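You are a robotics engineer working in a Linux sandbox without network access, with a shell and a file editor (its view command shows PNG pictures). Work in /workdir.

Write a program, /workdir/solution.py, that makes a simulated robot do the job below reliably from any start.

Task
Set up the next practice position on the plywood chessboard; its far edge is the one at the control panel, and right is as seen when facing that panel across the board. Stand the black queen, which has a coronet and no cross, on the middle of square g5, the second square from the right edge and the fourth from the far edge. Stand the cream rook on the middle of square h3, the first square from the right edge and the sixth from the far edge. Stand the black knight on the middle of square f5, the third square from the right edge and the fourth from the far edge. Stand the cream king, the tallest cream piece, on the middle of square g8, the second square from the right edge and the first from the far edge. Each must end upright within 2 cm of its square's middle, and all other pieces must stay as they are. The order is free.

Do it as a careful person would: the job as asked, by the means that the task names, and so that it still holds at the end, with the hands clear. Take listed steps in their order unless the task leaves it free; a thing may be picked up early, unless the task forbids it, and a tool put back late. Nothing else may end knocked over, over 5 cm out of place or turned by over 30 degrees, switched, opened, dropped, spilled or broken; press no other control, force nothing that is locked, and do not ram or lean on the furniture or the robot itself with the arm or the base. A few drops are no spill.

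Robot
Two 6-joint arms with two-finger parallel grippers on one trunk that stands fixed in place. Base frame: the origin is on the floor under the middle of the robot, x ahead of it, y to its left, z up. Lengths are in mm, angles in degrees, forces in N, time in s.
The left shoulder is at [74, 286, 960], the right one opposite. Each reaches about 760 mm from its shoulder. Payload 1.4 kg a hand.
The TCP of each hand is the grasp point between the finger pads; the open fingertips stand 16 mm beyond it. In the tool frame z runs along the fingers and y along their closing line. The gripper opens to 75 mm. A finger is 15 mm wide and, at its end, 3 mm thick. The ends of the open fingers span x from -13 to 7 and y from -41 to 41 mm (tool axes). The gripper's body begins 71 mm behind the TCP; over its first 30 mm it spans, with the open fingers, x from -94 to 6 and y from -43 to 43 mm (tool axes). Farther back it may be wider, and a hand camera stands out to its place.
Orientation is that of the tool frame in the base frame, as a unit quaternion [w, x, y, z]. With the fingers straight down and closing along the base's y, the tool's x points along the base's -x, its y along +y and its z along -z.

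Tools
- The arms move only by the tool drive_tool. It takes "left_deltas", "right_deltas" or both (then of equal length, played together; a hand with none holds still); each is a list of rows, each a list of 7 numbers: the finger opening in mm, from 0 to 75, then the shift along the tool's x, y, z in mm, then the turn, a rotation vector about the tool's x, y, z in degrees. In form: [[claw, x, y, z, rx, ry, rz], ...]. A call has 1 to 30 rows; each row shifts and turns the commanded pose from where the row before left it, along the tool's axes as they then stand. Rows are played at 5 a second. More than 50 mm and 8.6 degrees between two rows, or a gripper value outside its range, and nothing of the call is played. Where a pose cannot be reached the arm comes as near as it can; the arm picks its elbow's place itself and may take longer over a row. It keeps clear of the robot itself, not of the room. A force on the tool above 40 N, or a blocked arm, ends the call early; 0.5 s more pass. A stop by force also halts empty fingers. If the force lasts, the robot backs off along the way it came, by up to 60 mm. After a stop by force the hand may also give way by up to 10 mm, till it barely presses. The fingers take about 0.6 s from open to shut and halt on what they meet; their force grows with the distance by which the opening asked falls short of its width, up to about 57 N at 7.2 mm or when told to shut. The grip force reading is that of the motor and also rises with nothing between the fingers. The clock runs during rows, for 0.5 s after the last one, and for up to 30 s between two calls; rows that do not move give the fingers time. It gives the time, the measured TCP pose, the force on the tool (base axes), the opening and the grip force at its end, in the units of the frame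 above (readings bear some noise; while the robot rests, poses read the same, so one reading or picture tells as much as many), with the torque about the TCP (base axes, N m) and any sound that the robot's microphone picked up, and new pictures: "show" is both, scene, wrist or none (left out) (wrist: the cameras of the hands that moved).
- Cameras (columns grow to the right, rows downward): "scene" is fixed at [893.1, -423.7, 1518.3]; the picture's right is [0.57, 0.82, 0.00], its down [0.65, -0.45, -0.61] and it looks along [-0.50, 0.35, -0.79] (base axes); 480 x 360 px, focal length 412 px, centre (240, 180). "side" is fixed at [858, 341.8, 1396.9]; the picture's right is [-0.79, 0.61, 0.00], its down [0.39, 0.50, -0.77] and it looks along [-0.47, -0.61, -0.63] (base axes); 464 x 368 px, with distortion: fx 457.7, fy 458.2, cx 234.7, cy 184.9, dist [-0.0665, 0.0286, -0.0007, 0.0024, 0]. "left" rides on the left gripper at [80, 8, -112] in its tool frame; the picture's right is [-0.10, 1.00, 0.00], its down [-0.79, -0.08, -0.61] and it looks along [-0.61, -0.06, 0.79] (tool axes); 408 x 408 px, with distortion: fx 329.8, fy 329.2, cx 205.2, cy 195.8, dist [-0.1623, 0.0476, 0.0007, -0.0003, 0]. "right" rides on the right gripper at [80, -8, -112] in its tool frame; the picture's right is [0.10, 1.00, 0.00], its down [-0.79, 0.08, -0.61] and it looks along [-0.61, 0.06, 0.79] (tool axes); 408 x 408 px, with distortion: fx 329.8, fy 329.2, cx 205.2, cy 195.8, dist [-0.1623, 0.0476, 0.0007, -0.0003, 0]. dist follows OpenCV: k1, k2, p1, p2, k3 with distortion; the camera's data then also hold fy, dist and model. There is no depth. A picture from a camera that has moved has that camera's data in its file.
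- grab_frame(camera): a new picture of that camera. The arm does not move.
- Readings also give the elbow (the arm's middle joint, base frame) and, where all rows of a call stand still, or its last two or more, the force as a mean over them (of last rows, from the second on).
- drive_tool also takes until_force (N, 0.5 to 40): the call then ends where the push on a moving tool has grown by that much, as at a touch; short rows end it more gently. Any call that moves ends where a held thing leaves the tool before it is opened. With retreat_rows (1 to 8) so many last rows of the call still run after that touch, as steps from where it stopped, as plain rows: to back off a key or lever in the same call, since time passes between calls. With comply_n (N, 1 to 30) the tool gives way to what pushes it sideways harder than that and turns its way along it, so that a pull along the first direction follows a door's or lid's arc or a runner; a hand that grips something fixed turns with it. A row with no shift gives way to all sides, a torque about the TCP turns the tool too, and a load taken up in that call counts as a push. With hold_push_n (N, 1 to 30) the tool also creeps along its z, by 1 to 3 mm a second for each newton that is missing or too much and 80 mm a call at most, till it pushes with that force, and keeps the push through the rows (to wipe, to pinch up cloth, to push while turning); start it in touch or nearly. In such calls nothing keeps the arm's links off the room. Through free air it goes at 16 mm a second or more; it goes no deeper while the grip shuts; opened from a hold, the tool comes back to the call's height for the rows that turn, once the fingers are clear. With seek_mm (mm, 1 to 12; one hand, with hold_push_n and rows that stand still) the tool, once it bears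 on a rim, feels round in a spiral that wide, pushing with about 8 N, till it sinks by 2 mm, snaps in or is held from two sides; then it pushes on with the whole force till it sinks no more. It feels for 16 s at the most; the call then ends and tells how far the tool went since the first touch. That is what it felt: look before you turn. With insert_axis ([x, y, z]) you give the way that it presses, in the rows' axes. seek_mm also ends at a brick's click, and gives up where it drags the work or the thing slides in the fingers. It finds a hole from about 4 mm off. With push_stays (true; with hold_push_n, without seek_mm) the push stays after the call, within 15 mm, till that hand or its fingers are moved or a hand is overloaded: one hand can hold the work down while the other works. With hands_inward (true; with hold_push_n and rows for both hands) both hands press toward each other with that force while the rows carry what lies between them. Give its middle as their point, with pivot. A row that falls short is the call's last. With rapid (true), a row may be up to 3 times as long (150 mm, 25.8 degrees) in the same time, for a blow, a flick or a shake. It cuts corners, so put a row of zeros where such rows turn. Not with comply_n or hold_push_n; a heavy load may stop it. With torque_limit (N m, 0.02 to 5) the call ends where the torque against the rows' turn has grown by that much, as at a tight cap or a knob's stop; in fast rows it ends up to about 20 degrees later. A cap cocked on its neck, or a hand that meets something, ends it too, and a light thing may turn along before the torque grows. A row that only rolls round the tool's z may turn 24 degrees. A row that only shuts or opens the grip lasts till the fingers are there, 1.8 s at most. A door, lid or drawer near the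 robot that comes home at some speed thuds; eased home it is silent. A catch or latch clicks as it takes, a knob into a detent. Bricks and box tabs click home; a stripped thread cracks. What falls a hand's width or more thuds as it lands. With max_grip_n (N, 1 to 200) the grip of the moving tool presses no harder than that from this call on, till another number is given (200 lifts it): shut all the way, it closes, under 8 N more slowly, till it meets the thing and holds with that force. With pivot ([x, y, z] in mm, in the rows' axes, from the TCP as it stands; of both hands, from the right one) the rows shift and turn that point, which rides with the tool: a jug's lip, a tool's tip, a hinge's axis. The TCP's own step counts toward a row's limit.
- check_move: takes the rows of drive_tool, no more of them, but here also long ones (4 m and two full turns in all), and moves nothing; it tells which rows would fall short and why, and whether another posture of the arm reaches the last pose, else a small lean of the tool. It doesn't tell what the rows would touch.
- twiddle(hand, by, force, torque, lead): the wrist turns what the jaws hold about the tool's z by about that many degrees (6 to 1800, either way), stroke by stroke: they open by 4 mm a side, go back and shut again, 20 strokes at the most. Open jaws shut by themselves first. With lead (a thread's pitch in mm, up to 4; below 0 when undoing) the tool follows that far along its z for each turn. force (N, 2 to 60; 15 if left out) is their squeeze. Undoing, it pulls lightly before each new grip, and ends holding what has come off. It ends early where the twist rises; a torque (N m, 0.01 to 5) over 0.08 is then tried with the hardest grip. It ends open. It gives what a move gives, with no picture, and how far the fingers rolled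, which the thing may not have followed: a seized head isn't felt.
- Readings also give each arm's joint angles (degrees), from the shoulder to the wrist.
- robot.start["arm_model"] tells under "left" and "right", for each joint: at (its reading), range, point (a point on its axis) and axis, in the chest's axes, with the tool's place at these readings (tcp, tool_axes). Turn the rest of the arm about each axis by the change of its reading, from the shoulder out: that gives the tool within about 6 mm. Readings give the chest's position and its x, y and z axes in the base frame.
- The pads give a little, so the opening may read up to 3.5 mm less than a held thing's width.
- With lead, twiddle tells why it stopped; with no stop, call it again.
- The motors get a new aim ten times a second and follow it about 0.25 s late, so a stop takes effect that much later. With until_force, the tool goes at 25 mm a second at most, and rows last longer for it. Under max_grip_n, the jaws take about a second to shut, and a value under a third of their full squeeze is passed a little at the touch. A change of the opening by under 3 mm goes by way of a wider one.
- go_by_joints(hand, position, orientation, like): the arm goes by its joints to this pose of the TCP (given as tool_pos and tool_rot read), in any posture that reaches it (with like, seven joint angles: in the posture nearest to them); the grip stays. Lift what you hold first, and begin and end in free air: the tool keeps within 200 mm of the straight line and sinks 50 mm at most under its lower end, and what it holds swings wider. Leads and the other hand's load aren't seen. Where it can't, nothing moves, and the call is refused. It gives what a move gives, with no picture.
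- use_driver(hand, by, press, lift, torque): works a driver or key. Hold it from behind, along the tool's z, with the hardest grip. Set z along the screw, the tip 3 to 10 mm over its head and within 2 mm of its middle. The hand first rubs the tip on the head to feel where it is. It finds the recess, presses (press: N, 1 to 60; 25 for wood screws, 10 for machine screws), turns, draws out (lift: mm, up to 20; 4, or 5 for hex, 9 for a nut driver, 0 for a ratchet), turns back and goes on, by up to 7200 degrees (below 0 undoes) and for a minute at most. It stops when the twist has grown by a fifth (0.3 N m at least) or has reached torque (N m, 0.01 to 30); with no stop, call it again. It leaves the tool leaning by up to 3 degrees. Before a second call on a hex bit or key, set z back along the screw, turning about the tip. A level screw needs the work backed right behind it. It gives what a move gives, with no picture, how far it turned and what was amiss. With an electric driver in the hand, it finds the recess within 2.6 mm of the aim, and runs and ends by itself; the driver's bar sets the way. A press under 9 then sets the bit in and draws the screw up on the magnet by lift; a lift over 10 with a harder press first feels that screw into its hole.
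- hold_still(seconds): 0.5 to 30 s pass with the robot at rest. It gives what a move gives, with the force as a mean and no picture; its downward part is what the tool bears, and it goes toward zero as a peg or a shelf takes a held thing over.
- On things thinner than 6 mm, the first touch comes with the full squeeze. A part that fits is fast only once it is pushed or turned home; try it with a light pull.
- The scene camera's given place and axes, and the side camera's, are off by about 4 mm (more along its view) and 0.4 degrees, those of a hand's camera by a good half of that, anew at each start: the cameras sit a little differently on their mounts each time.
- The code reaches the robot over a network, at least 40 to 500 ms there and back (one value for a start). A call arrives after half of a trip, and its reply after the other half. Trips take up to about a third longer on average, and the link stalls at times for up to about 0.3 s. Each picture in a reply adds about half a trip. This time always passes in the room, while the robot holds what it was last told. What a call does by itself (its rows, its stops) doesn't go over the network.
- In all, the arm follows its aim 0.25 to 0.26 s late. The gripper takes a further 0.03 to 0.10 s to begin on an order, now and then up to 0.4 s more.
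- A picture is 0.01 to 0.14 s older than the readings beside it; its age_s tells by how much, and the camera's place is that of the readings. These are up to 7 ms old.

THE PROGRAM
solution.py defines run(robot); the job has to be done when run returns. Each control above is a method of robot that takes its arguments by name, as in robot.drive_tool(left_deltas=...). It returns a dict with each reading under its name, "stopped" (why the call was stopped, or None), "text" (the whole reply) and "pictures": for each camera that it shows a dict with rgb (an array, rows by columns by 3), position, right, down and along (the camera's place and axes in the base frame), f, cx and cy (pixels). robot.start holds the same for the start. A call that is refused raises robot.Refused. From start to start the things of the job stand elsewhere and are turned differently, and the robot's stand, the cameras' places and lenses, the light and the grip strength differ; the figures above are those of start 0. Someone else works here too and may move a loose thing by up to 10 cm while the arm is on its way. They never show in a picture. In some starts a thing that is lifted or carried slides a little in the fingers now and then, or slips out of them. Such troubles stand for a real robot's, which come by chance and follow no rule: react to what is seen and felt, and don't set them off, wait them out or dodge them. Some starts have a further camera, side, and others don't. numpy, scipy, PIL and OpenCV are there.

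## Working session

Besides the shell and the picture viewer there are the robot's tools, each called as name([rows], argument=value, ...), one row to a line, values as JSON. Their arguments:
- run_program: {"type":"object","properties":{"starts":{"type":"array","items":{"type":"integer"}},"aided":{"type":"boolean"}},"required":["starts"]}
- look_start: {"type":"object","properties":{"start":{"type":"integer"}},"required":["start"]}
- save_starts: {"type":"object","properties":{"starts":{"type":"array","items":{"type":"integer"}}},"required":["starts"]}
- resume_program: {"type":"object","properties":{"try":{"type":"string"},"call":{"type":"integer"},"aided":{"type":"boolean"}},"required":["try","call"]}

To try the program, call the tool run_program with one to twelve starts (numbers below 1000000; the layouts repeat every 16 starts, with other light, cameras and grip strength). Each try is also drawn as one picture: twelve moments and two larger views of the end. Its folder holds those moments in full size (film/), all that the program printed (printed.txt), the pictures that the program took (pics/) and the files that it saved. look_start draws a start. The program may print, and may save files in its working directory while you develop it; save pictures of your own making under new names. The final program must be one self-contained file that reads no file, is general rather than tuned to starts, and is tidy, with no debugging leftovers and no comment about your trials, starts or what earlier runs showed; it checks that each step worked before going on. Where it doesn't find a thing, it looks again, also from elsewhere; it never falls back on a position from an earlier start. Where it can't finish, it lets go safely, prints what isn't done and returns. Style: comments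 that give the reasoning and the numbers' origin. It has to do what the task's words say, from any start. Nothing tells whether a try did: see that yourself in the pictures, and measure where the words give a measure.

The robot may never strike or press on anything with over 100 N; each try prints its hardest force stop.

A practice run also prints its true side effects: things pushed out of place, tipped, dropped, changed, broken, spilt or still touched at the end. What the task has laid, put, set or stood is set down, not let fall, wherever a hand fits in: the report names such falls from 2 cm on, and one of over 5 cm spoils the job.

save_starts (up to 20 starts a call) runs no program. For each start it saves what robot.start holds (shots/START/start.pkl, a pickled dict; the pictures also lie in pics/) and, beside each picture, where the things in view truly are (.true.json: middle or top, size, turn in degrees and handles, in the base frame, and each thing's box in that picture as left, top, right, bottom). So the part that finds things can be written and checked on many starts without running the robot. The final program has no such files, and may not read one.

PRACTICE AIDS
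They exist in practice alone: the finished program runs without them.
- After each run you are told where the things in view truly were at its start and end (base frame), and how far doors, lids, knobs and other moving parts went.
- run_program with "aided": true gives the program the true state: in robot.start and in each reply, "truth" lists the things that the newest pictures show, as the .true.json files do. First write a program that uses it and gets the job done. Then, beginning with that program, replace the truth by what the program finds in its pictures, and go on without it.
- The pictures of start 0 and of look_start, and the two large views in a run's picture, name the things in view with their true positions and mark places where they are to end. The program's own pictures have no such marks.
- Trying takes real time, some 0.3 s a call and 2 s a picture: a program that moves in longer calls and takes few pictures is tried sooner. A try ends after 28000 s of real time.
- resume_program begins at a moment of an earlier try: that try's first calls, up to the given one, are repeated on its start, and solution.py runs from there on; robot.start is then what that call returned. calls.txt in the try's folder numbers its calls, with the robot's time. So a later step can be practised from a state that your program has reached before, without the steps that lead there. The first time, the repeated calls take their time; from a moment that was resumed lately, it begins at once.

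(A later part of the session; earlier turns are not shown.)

run_program(starts=[1008,2017,3026,4035,5044,6053,7062,8071,9080,10089,11098,12108])

```text
start 1008: the program ran to its end; ended at 467 s after 362 calls; force stops 0; side effects: none; picture: runs/027_start1008/film.png
truly, at the start (base frame, mm): black queen middle [699.0, -145.0, 829.0], turned 60.0 degrees; square g five top [615.0, -127.0, 791.0], turned 180.0 degrees; white rook middle [585.0, -301.0, 818.0], turned -38.0 degrees; square h three top [561.0, -19.0, 791.0], turned 180.0 degrees; black knight middle [638.0, -22.0, 820.0], turned 132.0 degrees; square f five top [669.0, -127.0, 791.0], turned 180.0 degrees; white king middle [720.0, -287.0, 834.0], turned 76.0 degrees; square g eight top [615.0, -289.0, 791.0], turned 180.0 degrees; ring pull middle [425.0, -298.0, 869.0], turned to -0.0 degrees (shut 0.0, open 80.0); open soda can middle [422.0, -290.0, 810.0], turned -156.0 degrees; white knight middle [561.0, 91.0, 820.0], turned 142.0 degrees; scrap of masking tape middle [506.0, -445.0, 797.0], turned 180.0 degrees; white pawn middle [616.0, -238.0, 813.0], turned -50.0 degrees; black pawn middle [563.0, 35.0, 813.0], turned -130.0 degrees; board power switch middle [612.0, -430.0, 972.0], turned to 11.0 degrees (shut -11.0, open 11.0); black pawn middle [618.0, -78.0, 813.0], turned 180.0 degrees
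truly, at the end (base frame, mm): black queen middle [614.0, -125.0, 829.0], turned 91.0 degrees; square g five top [615.0, -127.0, 791.0], turned 180.0 degrees; white rook middle [563.0, -18.0, 818.0], turned 81.0 degrees; square h three top [561.0, -19.0, 791.0], turned 180.0 degrees; black knight middle [666.0, -129.0, 820.0], turned 172.0 degrees; square f five top [669.0, -127.0, 791.0], turned 180.0 degrees; white king middle [615.0, -290.0, 834.0], turned 56.0 degrees; square g eight top [615.0, -289.0, 791.0], turned 180.0 degrees; ring pull middle [425.0, -298.0, 869.0], turned to -0.0 degrees (shut 0.0, open 80.0); black pawn middle [618.0, -78.0, 813.0], turned 180.0 degrees; white pawn middle [616.0, -238.0, 813.0], turned -50.0 degrees; open soda can middle [422.0, -290.0, 810.0], turned -156.0 degrees; white pawn middle [667.0, -74.0, 813.0], turned 20.0 degrees; black pawn middle [563.0, 35.0, 813.0], turned -130.0 degrees; white pawn middle [670.0, -233.0, 813.0], turned -170.0 degrees; white bishop middle [669.0, -291.0, 824.0], turned 70.0 degrees
truly, parts that move: ring pull turns from 0 (shut) to 80 (open) degrees: -0 at the start, -0 to -0 on the way, -0 at the end; board power switch turns from -11 (shut) to 11 (open) degrees: 11 at the start, 11 to 11 on the way, 11 at the end; mode dial turns from 0 (shut) to 110 (open) degrees: 0 at the start, 0 to 0 on the way, 0 at the end; piece button slides from 0 (shut) to 3 (open) mm: -0 at the start, -0 to -0 on the way, -0 at the end; scan button slides from 0 (shut) to 3 (open) mm: -0 at the start, -0 to -0 on the way, -0 at the end
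The black queen stands on g5, 2 mm from its middle.
The black knight stands on f5, 1 mm from its middle.
The cream rook stands on h3, 2 mm from its middle.
The cream king stands on g8, 0 mm from its middle.

start 2017: the program ran to its end; ended at 449 s after 351 calls; force stops 0; side effects: none; picture: runs/027_start2017/film.png
truly, at the start (base frame, mm): black queen middle [726.0, -109.0, 829.0], turned -3.0 degrees; square g five top [615.0, -127.0, 791.0], turned 180.0 degrees; white rook middle [550.0, -258.0, 818.0], turned -41.0 degrees; square h three top [561.0, -19.0, 791.0], turned 180.0 degrees; black knight middle [624.0, -5.0, 820.0], turned -177.0 degrees; square f five top [669.0, -127.0, 791.0], turned 180.0 degrees; white king middle [721.0, -293.0, 834.0], turned -172.0 degrees; square g eight top [615.0, -289.0, 791.0], turned 180.0 degrees; ring pull middle [425.0, -298.0, 869.0], turned to -0.0 degrees (shut 0.0, open 80.0); open soda can middle [422.0, -290.0, 810.0], turned -156.0 degrees; white pawn middle [616.0, -238.0, 813.0], turned -50.0 degrees; white knight middle [561.0, 91.0, 820.0], turned 142.0 degrees; scrap of masking tape middle [506.0, -445.0, 797.0], turned 180.0 degrees; black pawn middle [563.0, 35.0, 813.0], turned -130.0 degrees; board power switch middle [612.0, -430.0, 972.0], turned to 11.0 degrees (shut -11.0, open 11.0); black pawn middle [618.0, -78.0, 813.0], turned 180.0 degrees
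truly, at the end (base frame, mm): black queen middle [614.0, -126.0, 829.0], turned 17.0 degrees; square g five top [615.0, -127.0, 791.0], turned 180.0 degrees; white rook middle [562.0, -19.0, 818.0], turned 89.0 degrees; square h three top [561.0, -19.0, 791.0], turned 180.0 degrees; black knight middle [674.0, -124.0, 820.0], turned -169.0 degrees; square f five top [669.0, -127.0, 791.0], turned 180.0 degrees; white king middle [613.0, -289.0, 834.0], turned 137.0 degrees; square g eight top [615.0, -289.0, 791.0], turned 180.0 degrees; ring pull middle [425.0, -298.0, 869.0], turned to -0.0 degrees (shut 0.0, open 80.0); black pawn middle [618.0, -78.0, 813.0], turned 180.0 degrees; white pawn middle [616.0, -238.0, 813.0], turned -50.0 degrees; open soda can middle [422.0, -290.0, 810.0], turned -156.0 degrees; black pawn middle [563.0, 35.0, 813.0], turned -130.0 degrees; white pawn middle [667.0, -74.0, 813.0], turned 20.0 degrees; white pawn middle [670.0, -233.0, 813.0], turned -170.0 degrees; white bishop middle [669.0, -291.0, 824.0], turned 70.0 degrees
truly, parts that move: ring pull turns from 0 (shut) to 80 (open) degrees: -0 at the start, -0 to -0 on the way, -0 at the end; board power switch turns from -11 (shut) to 11 (open) degrees: 11 at the start, 11 to 11 on the way, 11 at the end; mode dial turns from 0 (shut) to 110 (open) degrees: 0 at the start, 0 to 0 on the way, 0 at the end; scan button slides from 0 (shut) to 3 (open) mm: -0 at the start, -0 to -0 on the way, -0 at the end; piece button slides from 0 (shut) to 3 (open) mm: -0 at the start, -0 to -0 on the way, -0 at the end
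Trouble: the black queen has squeezed out of the middle of the fingers
The black queen stands on g5, 2 mm from its middle.
The black knight stands on f5, 8 mm from its middle.
The cream rook stands on h3, 1 mm from its middle.
The cream king stands on g8, 2 mm from its middle.

start 3026: the program ran to its end; ended at 528 s after 383 calls; force stops 0; side effects: none; picture: runs/027_start3026/film.png
truly, at the start (base frame, mm): black queen middle [720.0, -172.0, 829.0], turned 171.0 degrees; square g five top [615.0, -177.0, 791.0], turned 180.0 degrees; white rook middle [560.0, -330.0, 818.0], turned -68.0 degrees; square h three top [561.0, -69.0, 791.0], turned 180.0 degrees; black knight middle [623.0, -43.0, 820.0], turned 134.0 degrees; square f five top [669.0, -177.0, 791.0], turned 180.0 degrees; white king middle [720.0, -318.0, 834.0], turned -93.0 degrees; square g eight top [615.0, -339.0, 791.0], turned 180.0 degrees; ring pull middle [425.0, -348.0, 869.0], turned to -0.0 degrees (shut 0.0, open 80.0); open soda can middle [422.0, -340.0, 810.0], turned -156.0 degrees; white knight middle [561.0, 41.0, 820.0], turned 142.0 degrees; black pawn middle [563.0, -15.0, 813.0], turned -130.0 degrees; white pawn middle [616.0, -288.0, 813.0], turned -50.0 degrees; scrap of masking tape middle [506.0, -495.0, 797.0], turned 180.0 degrees; board power switch middle [612.0, -480.0, 972.0], turned to 11.0 degrees (shut -11.0, open 11.0); black pawn middle [618.0, -128.0, 813.0], turned 180.0 degrees
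truly, at the end (base frame, mm): black queen middle [616.0, -175.0, 829.0], turned -159.0 degrees; square g five top [615.0, -177.0, 791.0], turned 180.0 degrees; white rook middle [562.0, -68.0, 818.0], turned -58.0 degrees; square h three top [561.0, -69.0, 791.0], turned 180.0 degrees; black knight middle [673.0, -177.0, 820.0], turned 8.0 degrees; square f five top [669.0, -177.0, 791.0], turned 180.0 degrees; white king middle [615.0, -340.0, 834.0], turned -135.0 degrees; square g eight top [615.0, -339.0, 791.0], turned 180.0 degrees; ring pull middle [425.0, -348.0, 869.0], turned to -0.0 degrees (shut 0.0, open 80.0); black pawn middle [618.0, -128.0, 813.0], turned 180.0 degrees; white pawn middle [616.0, -288.0, 813.0], turned -50.0 degrees; open soda can middle [422.0, -340.0, 810.0], turned -156.0 degrees; white pawn middle [667.0, -124.0, 813.0], turned 20.0 degrees; black pawn middle [563.0, -15.0, 813.0], turned -130.0 degrees; white pawn middle [670.0, -283.0, 813.0], turned -170.0 degrees; white bishop middle [669.0, -341.0, 824.0], turned 70.0 degrees
truly, parts that move: ring pull turns from 0 (shut) to 80 (open) degrees: -0 at the start, -0 to -0 on the way, -0 at the end; board power switch turns from -11 (shut) to 11 (open) degrees: 11 at the start, 11 to 11 on the way, 11 at the end; mode dial turns from 0 (shut) to 110 (open) degrees: 0 at the start, 0 to 0 on the way, 0 at the end; scan button slides from 0 (shut) to 3 (open) mm: -0 at the start, -0 to -0 on the way, -0 at the end; piece button slides from 0 (shut) to 3 (open) mm: -0 at the start, -0 to -0 on the way, -0 at the end
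The black queen stands on g5, 4 mm from its middle.
The black knight stands on f5, 3 mm from its middle.
The cream rook stands on h3, 1 mm from its middle.
The cream king stands on g8, 1 mm from its middle.

start 4035: the program ran to its end; ended at 401 s after 318 calls; force stops 0; side effects: none; picture: runs/027_start4035/film.png
truly, at the start (base frame, mm): black queen middle [700.0, -158.0, 829.0], turned 74.0 degrees; square g five top [615.0, -127.0, 791.0], turned 180.0 degrees; white rook middle [588.0, -295.0, 818.0], turned 111.0 degrees; square h three top [561.0, -19.0, 791.0], turned 180.0 degrees; black knight middle [638.0, -15.0, 820.0], turned 58.0 degrees; square f five top [669.0, -127.0, 791.0], turned 180.0 degrees; white king middle [721.0, -293.0, 834.0], turned -172.0 degrees; square g eight top [615.0, -289.0, 791.0], turned 180.0 degrees; ring pull middle [425.0, -298.0, 869.0], turned to -0.0 degrees (shut 0.0, open 80.0); open soda can middle [422.0, -290.0, 810.0], turned -156.0 degrees; scrap of masking tape middle [506.0, -445.0, 797.0], turned 180.0 degrees; white knight middle [561.0, 91.0, 820.0], turned 142.0 degrees; board power switch middle [612.0, -430.0, 972.0], turned to 11.0 degrees (shut -11.0, open 11.0); black pawn middle [563.0, 35.0, 813.0], turned -130.0 degrees; white pawn middle [616.0, -238.0, 813.0], turned -50.0 degrees; black pawn middle [618.0, -78.0, 813.0], turned 180.0 degrees
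truly, at the end (base frame, mm): black queen middle [619.0, -125.0, 829.0], turned 93.0 degrees; square g five top [615.0, -127.0, 791.0], turned 180.0 degrees; white rook middle [561.0, -21.0, 818.0], turned 130.0 degrees; square h three top [561.0, -19.0, 791.0], turned 180.0 degrees; black knight middle [672.0, -126.0, 820.0], turned 6.0 degrees; square f five top [669.0, -127.0, 791.0], turned 180.0 degrees; white king middle [618.0, -288.0, 834.0], turned 138.0 degrees; square g eight top [615.0, -289.0, 791.0], turned 180.0 degrees; ring pull middle [425.0, -298.0, 869.0], turned to -0.0 degrees (shut 0.0, open 80.0); black pawn middle [618.0, -78.0, 813.0], turned 180.0 degrees; white pawn middle [616.0, -238.0, 813.0], turned -50.0 degrees; open soda can middle [422.0, -290.0, 810.0], turned -156.0 degrees; white pawn middle [667.0, -74.0, 813.0], turned 20.0 degrees; black pawn middle [563.0, 35.0, 813.0], turned -130.0 degrees; white pawn middle [670.0, -233.0, 813.0], turned -170.0 degrees; white bishop middle [669.0, -291.0, 824.0], turned 70.0 degrees
truly, parts that move: ring pull turns from 0 (shut) to 80 (open) degrees: -0 at the start, -0 to -0 on the way, -0 at the end; board power switch turns from -11 (shut) to 11 (open) degrees: 11 at the start, 11 to 11 on the way, 11 at the end; mode dial turns from 0 (shut) to 110 (open) degrees: 0 at the start, 0 to 0 on the way, 0 at the end; piece button slides from 0 (shut) to 3 (open) mm: -0 at the start, -0 to -0 on the way, -0 at the end; scan button slides from 0 (shut) to 3 (open) mm: -0 at the start, -0 to -0 on the way, -0 at the end
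The black queen stands on g5, 5 mm from its middle.
The black knight stands on f5, 3 mm from its middle.
The cream rook stands on h3, 2 mm from its middle.
The cream king stands on g8, 3 mm from its middle.

start 5044: the program ran to its end; ended at 608 s after 342 calls; force stops 0; side effects: none; picture: runs/027_start5044/film.png
truly, at the start (base frame, mm): black queen middle [695.0, -207.0, 829.0], turned -5.0 degrees; square g five top [615.0, -177.0, 791.0], turned -180.0 degrees; white rook middle [569.0, -351.0, 818.0], turned 138.0 degrees; square h three top [561.0, -69.0, 791.0], turned -180.0 degrees; black knight middle [622.0, -35.0, 820.0], turned 73.0 degrees; square f five top [669.0, -177.0, 791.0], turned -180.0 degrees; white king middle [721.0, -343.0, 834.0], turned -172.0 degrees; square g eight top [615.0, -339.0, 791.0], turned -180.0 degrees; ring pull middle [425.0, -348.0, 869.0], turned to -0.0 degrees (shut 0.0, open 80.0); open soda can middle [422.0, -340.0, 810.0], turned -156.0 degrees; white knight middle [561.0, 41.0, 820.0], turned 142.0 degrees; black pawn middle [563.0, -15.0, 813.0], turned -130.0 degrees; scrap of masking tape middle [506.0, -494.0, 797.0], turned -180.0 degrees; board power switch middle [612.0, -480.0, 972.0], turned to 11.0 degrees (shut -11.0, open 11.0); white pawn middle [616.0, -288.0, 813.0], turned -50.0 degrees; black pawn middle [618.0, -128.0, 813.0], turned -180.0 degrees
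truly, at the end (base frame, mm): black queen middle [616.0, -177.0, 829.0], turned 26.0 degrees; square g five top [615.0, -177.0, 791.0], turned -180.0 degrees; white rook middle [560.0, -65.0, 818.0], turned 158.0 degrees; square h three top [561.0, -69.0, 791.0], turned -180.0 degrees; black knight middle [673.0, -175.0, 820.0], turned 9.0 degrees; square f five top [669.0, -177.0, 791.0], turned -180.0 degrees; white king middle [616.0, -339.0, 834.0], turned 138.0 degrees; square g eight top [615.0, -339.0, 791.0], turned -180.0 degrees; ring pull middle [425.0, -348.0, 869.0], turned to -0.0 degrees (shut 0.0, open 80.0); black pawn middle [618.0, -128.0, 813.0], turned -180.0 degrees; white pawn middle [616.0, -288.0, 813.0], turned -50.0 degrees; open soda can middle [422.0, -340.0, 810.0], turned -156.0 degrees; black pawn middle [563.0, -15.0, 813.0], turned -130.0 degrees; white pawn middle [667.0, -123.0, 813.0], turned 20.0 degrees; white pawn middle [670.0, -283.0, 813.0], turned -170.0 degrees; white knight middle [561.0, 41.0, 820.0], turned 142.0 degrees
truly, parts that move: ring pull turns from 0 (shut) to 80 (open) degrees: -0 at the start, -0 to -0 on the way, -0 at the end; board power switch turns from -11 (shut) to 11 (open) degrees: 11 at the start, 11 to 11 on the way, 11 at the end; mode dial turns from 0 (shut) to 110 (open) degrees: 0 at the start, 0 to 0 on the way, 0 at the end; piece button slides from 0 (shut) to 3 (open) mm: -0 at the start, -0 to -0 on the way, -0 at the end
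Trouble: the cream rook is no longer where it was
The black queen stands on g5, 1 mm from its middle.
The black knight stands on f5, 4 mm from its middle.
The cream rook stands on h3, 3 mm from its middle.
The cream king stands on g8, 1 mm from its middle.

start 6053: the program ran to its end; ended at 465 s after 338 calls; force stops 0; side effects: none; picture: runs/027_start6053/film.png
truly, at the start (base frame, mm): black queen middle [732.0, -159.0, 829.0], turned 129.0 degrees; square g five top [615.0, -127.0, 791.0], turned 180.0 degrees; white rook middle [567.0, -300.0, 818.0], turned 178.0 degrees; square h three top [561.0, -19.0, 791.0], turned 180.0 degrees; black knight middle [617.0, -6.0, 820.0], turned -101.0 degrees; square f five top [669.0, -127.0, 791.0], turned 180.0 degrees; white king middle [720.0, -260.0, 834.0], turned 86.0 degrees; square g eight top [615.0, -289.0, 791.0], turned 180.0 degrees; ring pull middle [425.0, -298.0, 869.0], turned to -0.0 degrees (shut 0.0, open 80.0); open soda can middle [422.0, -290.0, 810.0], turned -156.0 degrees; scrap of masking tape middle [506.0, -445.0, 797.0], turned 180.0 degrees; black pawn middle [563.0, 35.0, 813.0], turned -130.0 degrees; white knight middle [561.0, 91.0, 820.0], turned 142.0 degrees; board power switch middle [612.0, -430.0, 972.0], turned to 11.0 degrees (shut -11.0, open 11.0); white pawn middle [616.0, -238.0, 813.0], turned -50.0 degrees; black pawn middle [618.0, -78.0, 813.0], turned 180.0 degrees
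truly, at the end (base frame, mm): black queen middle [615.0, -125.0, 829.0], turned 149.0 degrees; square g five top [615.0, -127.0, 791.0], turned 180.0 degrees; white rook middle [561.0, -17.0, 818.0], turned -139.0 degrees; square h three top [561.0, -19.0, 791.0], turned 180.0 degrees; black knight middle [663.0, -129.0, 820.0], turned -154.0 degrees; square f five top [669.0, -127.0, 791.0], turned 180.0 degrees; white king middle [617.0, -288.0, 834.0], turned 38.0 degrees; square g eight top [615.0, -289.0, 791.0], turned 180.0 degrees; ring pull middle [425.0, -298.0, 869.0], turned to -0.0 degrees (shut 0.0, open 80.0); black pawn middle [618.0, -78.0, 813.0], turned 180.0 degrees; white pawn middle [616.0, -238.0, 813.0], turned -50.0 degrees; open soda can middle [422.0, -290.0, 810.0], turned -156.0 degrees; black pawn middle [563.0, 35.0, 813.0], turned -130.0 degrees; white pawn middle [667.0, -74.0, 813.0], turned 20.0 degrees; white pawn middle [670.0, -233.0, 813.0], turned -170.0 degrees; white bishop middle [669.0, -291.0, 824.0], turned 70.0 degrees
truly, parts that move: ring pull turns from 0 (shut) to 80 (open) degrees: -0 at the start, -0 to -0 on the way, -0 at the end; board power switch turns from -11 (shut) to 11 (open) degrees: 11 at the start, 11 to 11 on the way, 11 at the end; mode dial turns from 0 (shut) to 110 (open) degrees: 0 at the start, 0 to 0 on the way, 0 at the end; piece button slides from 0 (shut) to 3 (open) mm: -0 at the start, -0 to -0 on the way, -0 at the end
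Trouble: the cream rook is no longer where it was
The black queen stands on g5, 3 mm from its middle.
The black knight stands on f5, 5 mm from its middle.
The cream rook stands on h3, 2 mm from its middle.
The cream king stands on g8, 3 mm from its middle.

start 7062: the program ran to its end; ended at 380 s after 303 calls; force stops 0; side effects: none; picture: runs/027_start7062/film.png
truly, at the start (base frame, mm): black queen middle [729.0, -161.0, 829.0], turned 143.0 degrees; square g five top [615.0, -177.0, 791.0], turned 180.0 degrees; white rook middle [578.0, -349.0, 818.0], turned -8.0 degrees; square h three top [561.0, -69.0, 791.0], turned 180.0 degrees; black knight middle [620.0, -77.0, 820.0], turned -104.0 degrees; square f five top [669.0, -177.0, 791.0], turned 180.0 degrees; white king middle [721.0, -343.0, 834.0], turned -172.0 degrees; square g eight top [615.0, -339.0, 791.0], turned 180.0 degrees; ring pull middle [425.0, -348.0, 869.0], turned to -0.0 degrees (shut 0.0, open 80.0); open soda can middle [422.0, -340.0, 810.0], turned -156.0 degrees; white knight middle [561.0, 41.0, 820.0], turned 142.0 degrees; black pawn middle [563.0, -15.0, 813.0], turned -130.0 degrees; white pawn middle [616.0, -288.0, 813.0], turned -50.0 degrees; scrap of masking tape middle [506.0, -495.0, 797.0], turned 180.0 degrees; black pawn middle [618.0, -128.0, 813.0], turned 180.0 degrees; board power switch middle [612.0, -480.0, 972.0], turned to 11.0 degrees (shut -11.0, open 11.0)
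truly, at the end (base frame, mm): black queen middle [616.0, -175.0, 829.0], turned 152.0 degrees; square g five top [615.0, -177.0, 791.0], turned 180.0 degrees; white rook middle [561.0, -65.0, 818.0], turned 1.0 degrees; square h three top [561.0, -69.0, 791.0], turned 180.0 degrees; black knight middle [669.0, -177.0, 820.0], turned -156.0 degrees; square f five top [669.0, -177.0, 791.0], turned 180.0 degrees; white king middle [620.0, -335.0, 834.0], turned 136.0 degrees; square g eight top [615.0, -339.0, 791.0], turned 180.0 degrees; ring pull middle [425.0, -348.0, 869.0], turned to -0.0 degrees (shut 0.0, open 80.0); black pawn middle [618.0, -128.0, 813.0], turned 180.0 degrees; white pawn middle [616.0, -288.0, 813.0], turned -50.0 degrees; open soda can middle [422.0, -340.0, 810.0], turned -156.0 degrees; black pawn middle [563.0, -15.0, 813.0], turned -130.0 degrees; white pawn middle [667.0, -124.0, 813.0], turned 20.0 degrees; white pawn middle [670.0, -283.0, 813.0], turned -170.0 degrees; white knight middle [561.0, 41.0, 820.0], turned 142.0 degrees
truly, parts that move: ring pull turns from 0 (shut) to 80 (open) degrees: -0 at the start, -0 to -0 on the way, -0 at the end; board power switch turns from -11 (shut) to 11 (open) degrees: 11 at the start, 11 to 11 on the way, 11 at the end; mode dial turns from 0 (shut) to 110 (open) degrees: 0 at the start, 0 to 0 on the way, 0 at the end; piece button slides from 0 (shut) to 3 (open) mm: -0 at the start, -0 to -0 on the way, -0 at the end
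The black queen stands on g5, 3 mm from its middle.
The black knight stands on f5, 1 mm from its middle.
The cream rook stands on h3, 4 mm from its middle.
The cream king stands on g8, 7 mm from its middle.

start 8071: the program ran to its end; ended at 513 s after 302 calls; force stops 0; side effects: none; picture: runs/027_start8071/film.png
truly, at the start (base frame, mm): black queen middle [708.0, -208.0, 829.0], turned 114.0 degrees; square g five top [615.0, -177.0, 791.0], turned 180.0 degrees; white rook middle [567.0, -325.0, 818.0], turned -19.0 degrees; square h three top [561.0, -69.0, 791.0], turned 180.0 degrees; black knight middle [609.0, -84.0, 820.0], turned -83.0 degrees; square f five top [669.0, -177.0, 791.0], turned 180.0 degrees; white king middle [721.0, -343.0, 834.0], turned -172.0 degrees; square g eight top [615.0, -339.0, 791.0], turned 180.0 degrees; ring pull middle [425.0, -348.0, 869.0], turned to -0.0 degrees (shut 0.0, open 80.0); open soda can middle [422.0, -340.0, 810.0], turned -156.0 degrees; white knight middle [561.0, 41.0, 820.0], turned 142.0 degrees; white pawn middle [616.0, -288.0, 813.0], turned -50.0 degrees; scrap of masking tape middle [506.0, -495.0, 797.0], turned 180.0 degrees; black pawn middle [563.0, -15.0, 813.0], turned -130.0 degrees; board power switch middle [612.0, -480.0, 972.0], turned to 11.0 degrees (shut -11.0, open 11.0); black pawn middle [618.0, -128.0, 813.0], turned 180.0 degrees
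truly, at the end (base frame, mm): black queen middle [616.0, -175.0, 829.0], turned 144.0 degrees; square g five top [615.0, -177.0, 791.0], turned 180.0 degrees; white rook middle [560.0, -66.0, 818.0], turned -6.0 degrees; square h three top [561.0, -69.0, 791.0], turned 180.0 degrees; black knight middle [666.0, -177.0, 820.0], turned -175.0 degrees; square f five top [669.0, -177.0, 791.0], turned 180.0 degrees; white king middle [615.0, -338.0, 834.0], turned 140.0 degrees; square g eight top [615.0, -339.0, 791.0], turned 180.0 degrees; ring pull middle [425.0, -348.0, 869.0], turned to -0.0 degrees (shut 0.0, open 80.0); black pawn middle [618.0, -128.0, 813.0], turned 180.0 degrees; white pawn middle [616.0, -288.0, 813.0], turned -50.0 degrees; open soda can middle [422.0, -340.0, 810.0], turned -156.0 degrees; black pawn middle [563.0, -15.0, 813.0], turned -130.0 degrees; white pawn middle [667.0, -124.0, 813.0], turned 20.0 degrees; white pawn middle [670.0, -283.0, 813.0], turned -170.0 degrees; white knight middle [561.0, 41.0, 820.0], turned 142.0 degrees
truly, parts that move: ring pull turns from 0 (shut) to 80 (open) degrees: -0 at the start, -0 to -0 on the way, -0 at the end; board power switch turns from -11 (shut) to 11 (open) degrees: 11 at the start, 11 to 11 on the way, 11 at the end; mode dial turns from 0 (shut) to 110 (open) degrees: 0 at the start, 0 to 0 on the way, 0 at the end; scan button slides from 0 (shut) to 3 (open) mm: -0 at the start, -0 to -0 on the way, -0 at the end; piece button slides from 0 (shut) to 3 (open) mm: -0 at the start, -0 to -0 on the way, -0 at the end
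The black queen stands on g5, 3 mm from its middle.
The black knight stands on f5, 1 mm from its middle.
The cream rook stands on h3, 3 mm from its middle.
The cream king stands on g8, 1 mm from its middle.

start 9080: the program ran to its end; ended at 485 s after 362 calls; force stops 0; side effects: none; picture: runs/027_start9080/film.png
truly, at the start (base frame, mm): black queen middle [728.0, -160.0, 829.0], turned -147.0 degrees; square g five top [615.0, -177.0, 791.0], turned 180.0 degrees; white rook middle [563.0, -327.0, 818.0], turned -139.0 degrees; square h three top [561.0, -69.0, 791.0], turned 180.0 degrees; black knight middle [624.0, -39.0, 820.0], turned -93.0 degrees; square f five top [669.0, -177.0, 791.0], turned 180.0 degrees; white king middle [726.0, -338.0, 834.0], turned 90.0 degrees; square g eight top [615.0, -339.0, 791.0], turned 180.0 degrees; ring pull middle [425.0, -348.0, 869.0], turned to -0.0 degrees (shut 0.0, open 80.0); open soda can middle [422.0, -340.0, 810.0], turned -156.0 degrees; scrap of masking tape middle [506.0, -495.0, 797.0], turned 180.0 degrees; white knight middle [561.0, 41.0, 820.0], turned 142.0 degrees; board power switch middle [612.0, -480.0, 972.0], turned to 11.0 degrees (shut -11.0, open 11.0); black pawn middle [563.0, -15.0, 813.0], turned -130.0 degrees; white pawn middle [616.0, -288.0, 813.0], turned -50.0 degrees; black pawn middle [618.0, -128.0, 813.0], turned 180.0 degrees
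truly, at the end (base frame, mm): black queen middle [618.0, -172.0, 829.0], turned -118.0 degrees; square g five top [615.0, -177.0, 791.0], turned 180.0 degrees; white rook middle [561.0, -68.0, 818.0], turned -139.0 degrees; square h three top [561.0, -69.0, 791.0], turned 180.0 degrees; black knight middle [657.0, -181.0, 820.0], turned -158.0 degrees; square f five top [669.0, -177.0, 791.0], turned 180.0 degrees; white king middle [618.0, -339.0, 834.0], turned 69.0 degrees; square g eight top [615.0, -339.0, 791.0], turned 180.0 degrees; ring pull middle [425.0, -348.0, 869.0], turned to -0.0 degrees (shut 0.0, open 80.0); black pawn middle [618.0, -128.0, 813.0], turned 180.0 degrees; white pawn middle [616.0, -288.0, 813.0], turned -50.0 degrees; open soda can middle [422.0, -340.0, 810.0], turned -156.0 degrees; white pawn middle [667.0, -124.0, 813.0], turned 20.0 degrees; black pawn middle [563.0, -15.0, 813.0], turned -130.0 degrees; white pawn middle [670.0, -283.0, 813.0], turned -170.0 degrees; white bishop middle [669.0, -341.0, 824.0], turned 70.0 degrees
truly, parts that move: ring pull turns from 0 (shut) to 80 (open) degrees: -0 at the start, -0 to -0 on the way, -0 at the end; board power switch turns from -11 (shut) to 11 (open) degrees: 11 at the start, 11 to 11 on the way, 11 at the end; mode dial turns from 0 (shut) to 110 (open) degrees: 0 at the start, 0 to 0 on the way, 0 at the end; scan button slides from 0 (shut) to 3 (open) mm: -0 at the start, -0 to -0 on the way, -0 at the end; piece button slides from 0 (shut) to 3 (open) mm: -0 at the start, -0 to -0 on the way, -0 at the end
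Trouble: the hand stays 12 mm off its way to the cream king
The black queen stands on g5, 6 mm from its middle.
The black knight stands on f5, 11 mm from its middle.
The cream rook stands on h3, 1 mm from its middle.
The cream king stands on g8, 3 mm from its middle.

start 10089: the program ran to its end; ended at 532 s after 350 calls; force stops 0; side effects: none; picture: runs/027_start10089/film.png
truly, at the start (base frame, mm): black queen middle [724.0, -119.0, 829.0], turned -103.0 degrees; square g five top [615.0, -127.0, 791.0], turned -180.0 degrees; white rook middle [591.0, -302.0, 818.0], turned 71.0 degrees; square h three top [561.0, -19.0, 791.0], turned -180.0 degrees; black knight middle [614.0, -3.0, 820.0], turned -2.0 degrees; square f five top [669.0, -127.0, 791.0], turned -180.0 degrees; white king middle [721.0, -293.0, 834.0], turned -172.0 degrees; square g eight top [615.0, -289.0, 791.0], turned -180.0 degrees; ring pull middle [425.0, -298.0, 869.0], turned to -0.0 degrees (shut 0.0, open 80.0); open soda can middle [422.0, -290.0, 810.0], turned -156.0 degrees; white knight middle [561.0, 91.0, 820.0], turned 142.0 degrees; black pawn middle [563.0, 35.0, 813.0], turned -130.0 degrees; black pawn middle [618.0, -78.0, 813.0], turned -180.0 degrees
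truly, at the end (base frame, mm): black queen middle [617.0, -129.0, 829.0], turned -73.0 degrees; square g five top [615.0, -127.0, 791.0], turned -180.0 degrees; white rook middle [557.0, -20.0, 818.0], turned 62.0 degrees; square h three top [561.0, -19.0, 791.0], turned -180.0 degrees; black knight middle [672.0, -127.0, 820.0], turned 8.0 degrees; square f five top [669.0, -127.0, 791.0], turned -180.0 degrees; white king middle [616.0, -287.0, 834.0], turned 139.0 degrees; square g eight top [615.0, -289.0, 791.0], turned -180.0 degrees; ring pull middle [425.0, -298.0, 869.0], turned to -0.0 degrees (shut 0.0, open 80.0); black pawn middle [618.0, -78.0, 813.0], turned -180.0 degrees; white pawn middle [616.0, -238.0, 813.0], turned -50.0 degrees; open soda can middle [422.0, -290.0, 810.0], turned -156.0 degrees; white pawn middle [667.0, -73.0, 813.0], turned 20.0 degrees; black pawn middle [563.0, 35.0, 813.0], turned -130.0 degrees; white pawn middle [670.0, -233.0, 813.0], turned -170.0 degrees; white bishop middle [669.0, -291.0, 824.0], turned 70.0 degrees
truly, parts that move: ring pull turns from 0 (shut) to 80 (open) degrees: -0 at the start, -0 to -0 on the way, -0 at the end; board power switch turns from -11 (shut) to 11 (open) degrees: 11 at the start, 11 to 11 on the way, 11 at the end; mode dial turns from 0 (shut) to 110 (open) degrees: 0 at the start, 0 to 0 on the way, 0 at the end; piece button slides from 0 (shut) to 3 (open) mm: -0 at the start, -0 to -0 on the way, -0 at the end; scan button slides from 0 (shut) to 3 (open) mm: -0 at the start, -0 to -0 on the way, -0 at the end
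The black queen stands on g5, 3 mm from its middle.
The black knight stands on f5, 2 mm from its middle.
The cream rook stands on h3, 4 mm from its middle.
The cream king stands on g8, 3 mm from its middle.

start 11098: the program ran to its end; ended at 607 s after 358 calls; force stops 0; side effects: none; picture: runs/027_start11098/film.png
truly, at the start (base frame, mm): black queen middle [731.0, -156.0, 829.0], turned -55.0 degrees; square g five top [615.0, -177.0, 791.0], turned 180.0 degrees; white rook middle [578.0, -338.0, 818.0], turned -162.0 degrees; square h three top [561.0, -69.0, 791.0], turned 180.0 degrees; black knight middle [632.0, -74.0, 820.0], turned 104.0 degrees; square f five top [669.0, -177.0, 791.0], turned 180.0 degrees; white king middle [721.0, -343.0, 834.0], turned -172.0 degrees; square g eight top [615.0, -339.0, 791.0], turned 180.0 degrees; ring pull middle [425.0, -348.0, 869.0], turned to -0.0 degrees (shut 0.0, open 80.0); open soda can middle [422.0, -340.0, 810.0], turned -156.0 degrees; board power switch middle [612.0, -480.0, 972.0], turned to 11.0 degrees (shut -11.0, open 11.0); scrap of masking tape middle [506.0, -495.0, 797.0], turned 180.0 degrees; white pawn middle [616.0, -288.0, 813.0], turned -50.0 degrees; white knight middle [561.0, 41.0, 820.0], turned 142.0 degrees; black pawn middle [563.0, -15.0, 813.0], turned -130.0 degrees; black pawn middle [618.0, -128.0, 813.0], turned 180.0 degrees
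truly, at the end (base frame, mm): black queen middle [614.0, -177.0, 829.0], turned -25.0 degrees; square g five top [615.0, -177.0, 791.0], turned 180.0 degrees; white rook middle [561.0, -68.0, 818.0], turned -155.0 degrees; square h three top [561.0, -69.0, 791.0], turned 180.0 degrees; black knight middle [672.0, -178.0, 820.0], turned 1.0 degrees; square f five top [669.0, -177.0, 791.0], turned 180.0 degrees; white king middle [617.0, -340.0, 834.0], turned 137.0 degrees; square g eight top [615.0, -339.0, 791.0], turned 180.0 degrees; ring pull middle [425.0, -348.0, 869.0], turned to -0.0 degrees (shut 0.0, open 80.0); black pawn middle [618.0, -128.0, 813.0], turned 180.0 degrees; white pawn middle [616.0, -288.0, 813.0], turned -50.0 degrees; open soda can middle [422.0, -340.0, 810.0], turned -156.0 degrees; black pawn middle [563.0, -15.0, 813.0], turned -130.0 degrees; white pawn middle [667.0, -124.0, 813.0], turned 20.0 degrees; white pawn middle [670.0, -283.0, 813.0], turned -170.0 degrees; white bishop middle [669.0, -341.0, 824.0], turned 70.0 degrees
truly, parts that move: ring pull turns from 0 (shut) to 80 (open) degrees: -0 at the start, -0 to -0 on the way, -0 at the end; board power switch turns from -11 (shut) to 11 (open) degrees: 11 at the start, 11 to 11 on the way, 11 at the end; mode dial turns from 0 (shut) to 110 (open) degrees: 0 at the start, 0 to 0 on the way, 0 at the end; piece button slides from 0 (shut) to 3 (open) mm: -0 at the start, -0 to -0 on the way, -0 at the end; scan button slides from 0 (shut) to 3 (open) mm: -0 at the start, -0 to -0 on the way, -0 at the end
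The black queen stands on g5, 1 mm from its middle.
The black knight stands on f5, 2 mm from its middle.
The cream rook stands on h3, 1 mm from its middle.
The cream king stands on g8, 3 mm from its middle.

start 12108: the program ran to its end; ended at 442 s after 346 calls; force stops 0; side effects: none; picture: runs/027_start12108/film.png
truly, at the start (base frame, mm): black queen middle [713.0, -165.0, 829.0], turned -90.0 degrees; square g five top [615.0, -177.0, 791.0], turned -180.0 degrees; white rook middle [561.0, -334.0, 818.0], turned 98.0 degrees; square h three top [561.0, -69.0, 791.0], turned -180.0 degrees; black knight middle [617.0, -51.0, 820.0], turned 125.0 degrees; square f five top [669.0, -177.0, 791.0], turned -180.0 degrees; white king middle [721.0, -343.0, 834.0], turned -172.0 degrees; square g eight top [615.0, -339.0, 791.0], turned -180.0 degrees; ring pull middle [425.0, -348.0, 869.0], turned to -0.0 degrees (shut 0.0, open 80.0); open soda can middle [422.0, -340.0, 810.0], turned -156.0 degrees; white knight middle [561.0, 41.0, 820.0], turned 142.0 degrees; black pawn middle [563.0, -15.0, 813.0], turned -130.0 degrees; scrap of masking tape middle [506.0, -494.0, 797.0], turned -180.0 degrees; board power switch middle [612.0, -480.0, 972.0], turned to 11.0 degrees (shut -11.0, open 11.0); white pawn middle [616.0, -288.0, 813.0], turned -50.0 degrees; black pawn middle [618.0, -128.0, 813.0], turned -180.0 degrees
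truly, at the end (base frame, mm): black queen middle [618.0, -176.0, 829.0], turned -59.0 degrees; square g five top [615.0, -177.0, 791.0], turned -180.0 degrees; white rook middle [561.0, -69.0, 818.0], turned 108.0 degrees; square h three top [561.0, -69.0, 791.0], turned -180.0 degrees; black knight middle [673.0, -177.0, 820.0], turned 4.0 degrees; square f five top [669.0, -177.0, 791.0], turned -180.0 degrees; white king middle [615.0, -336.0, 834.0], turned 138.0 degrees; square g eight top [615.0, -339.0, 791.0], turned -180.0 degrees; ring pull middle [425.0, -348.0, 869.0], turned to -0.0 degrees (shut 0.0, open 80.0); black pawn middle [618.0, -128.0, 813.0], turned -180.0 degrees; white pawn middle [616.0, -288.0, 813.0], turned -50.0 degrees; open soda can middle [422.0, -340.0, 810.0], turned -156.0 degrees; white pawn middle [667.0, -123.0, 813.0], turned 20.0 degrees; black pawn middle [563.0, -15.0, 813.0], turned -130.0 degrees; white pawn middle [670.0, -283.0, 813.0], turned -170.0 degrees; white bishop middle [669.0, -341.0, 824.0], turned 70.0 degrees
truly, parts that move: ring pull turns from 0 (shut) to 80 (open) degrees: -0 at the start, -0 to -0 on the way, -0 at the end; board power switch turns from -11 (shut) to 11 (open) degrees: 11 at the start, 11 to 11 on the way, 11 at the end; mode dial turns from 0 (shut) to 110 (open) degrees: 0 at the start, 0 to 0 on the way, 0 at the end; piece button slides from 0 (shut) to 3 (open) mm: -0 at the start, -0 to -0 on the way, -0 at the end; scan button slides from 0 (shut) to 3 (open) mm: -0 at the start, -0 to -0 on the way, -0 at the end
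The black queen stands on g5, 4 mm from its middle.
The black knight stands on f5, 2 mm from its middle.
The cream rook stands on h3, 0 mm from its middle.
The cream king stands on g8, 3 mm from its middle.
```

```bash
cd /workdir && cmp solution.py v/final_1.py && echo same && python3 -m py_compile solution.py && wc -l solution.py && grep -nE "open\(|pickle|truth|imwrite|np\.load|np\.save" solution.py; ls runs | tail -14; ls runs/027_start9080
```

```text
same
1600 solution.py
026_start59
026_start62
027_start1008
027_start10089
027_start11098
027_start12108
027_start2017
027_start3026
027_start4035
027_start5044
027_start6053
027_start7062
027_start8071
027_start9080
calls.txt
film
film.png
pics
printed.txt
solution.py
```

View /workdir/runs/027_start9080/film.png

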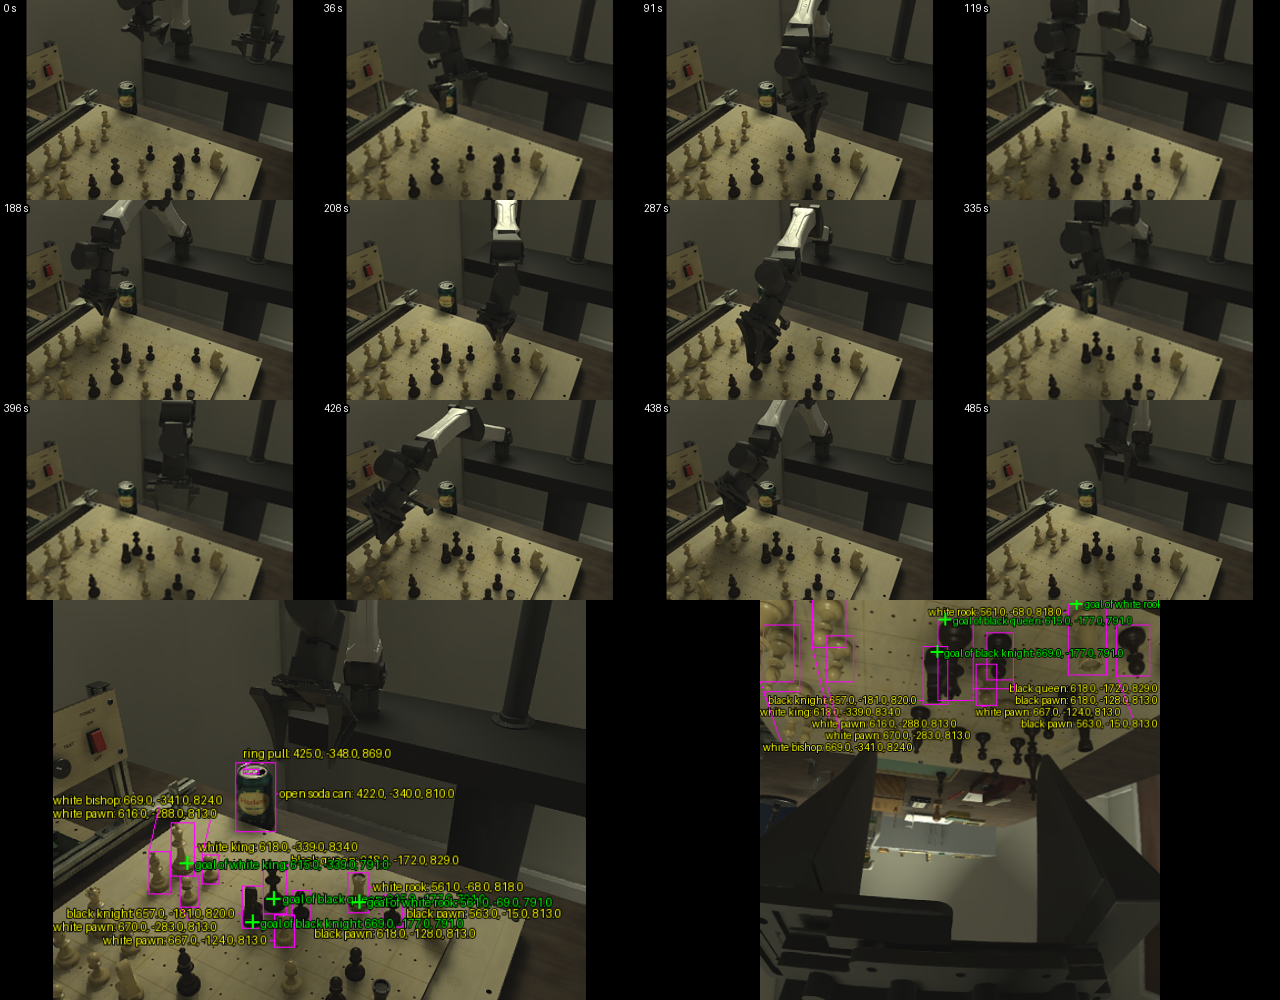

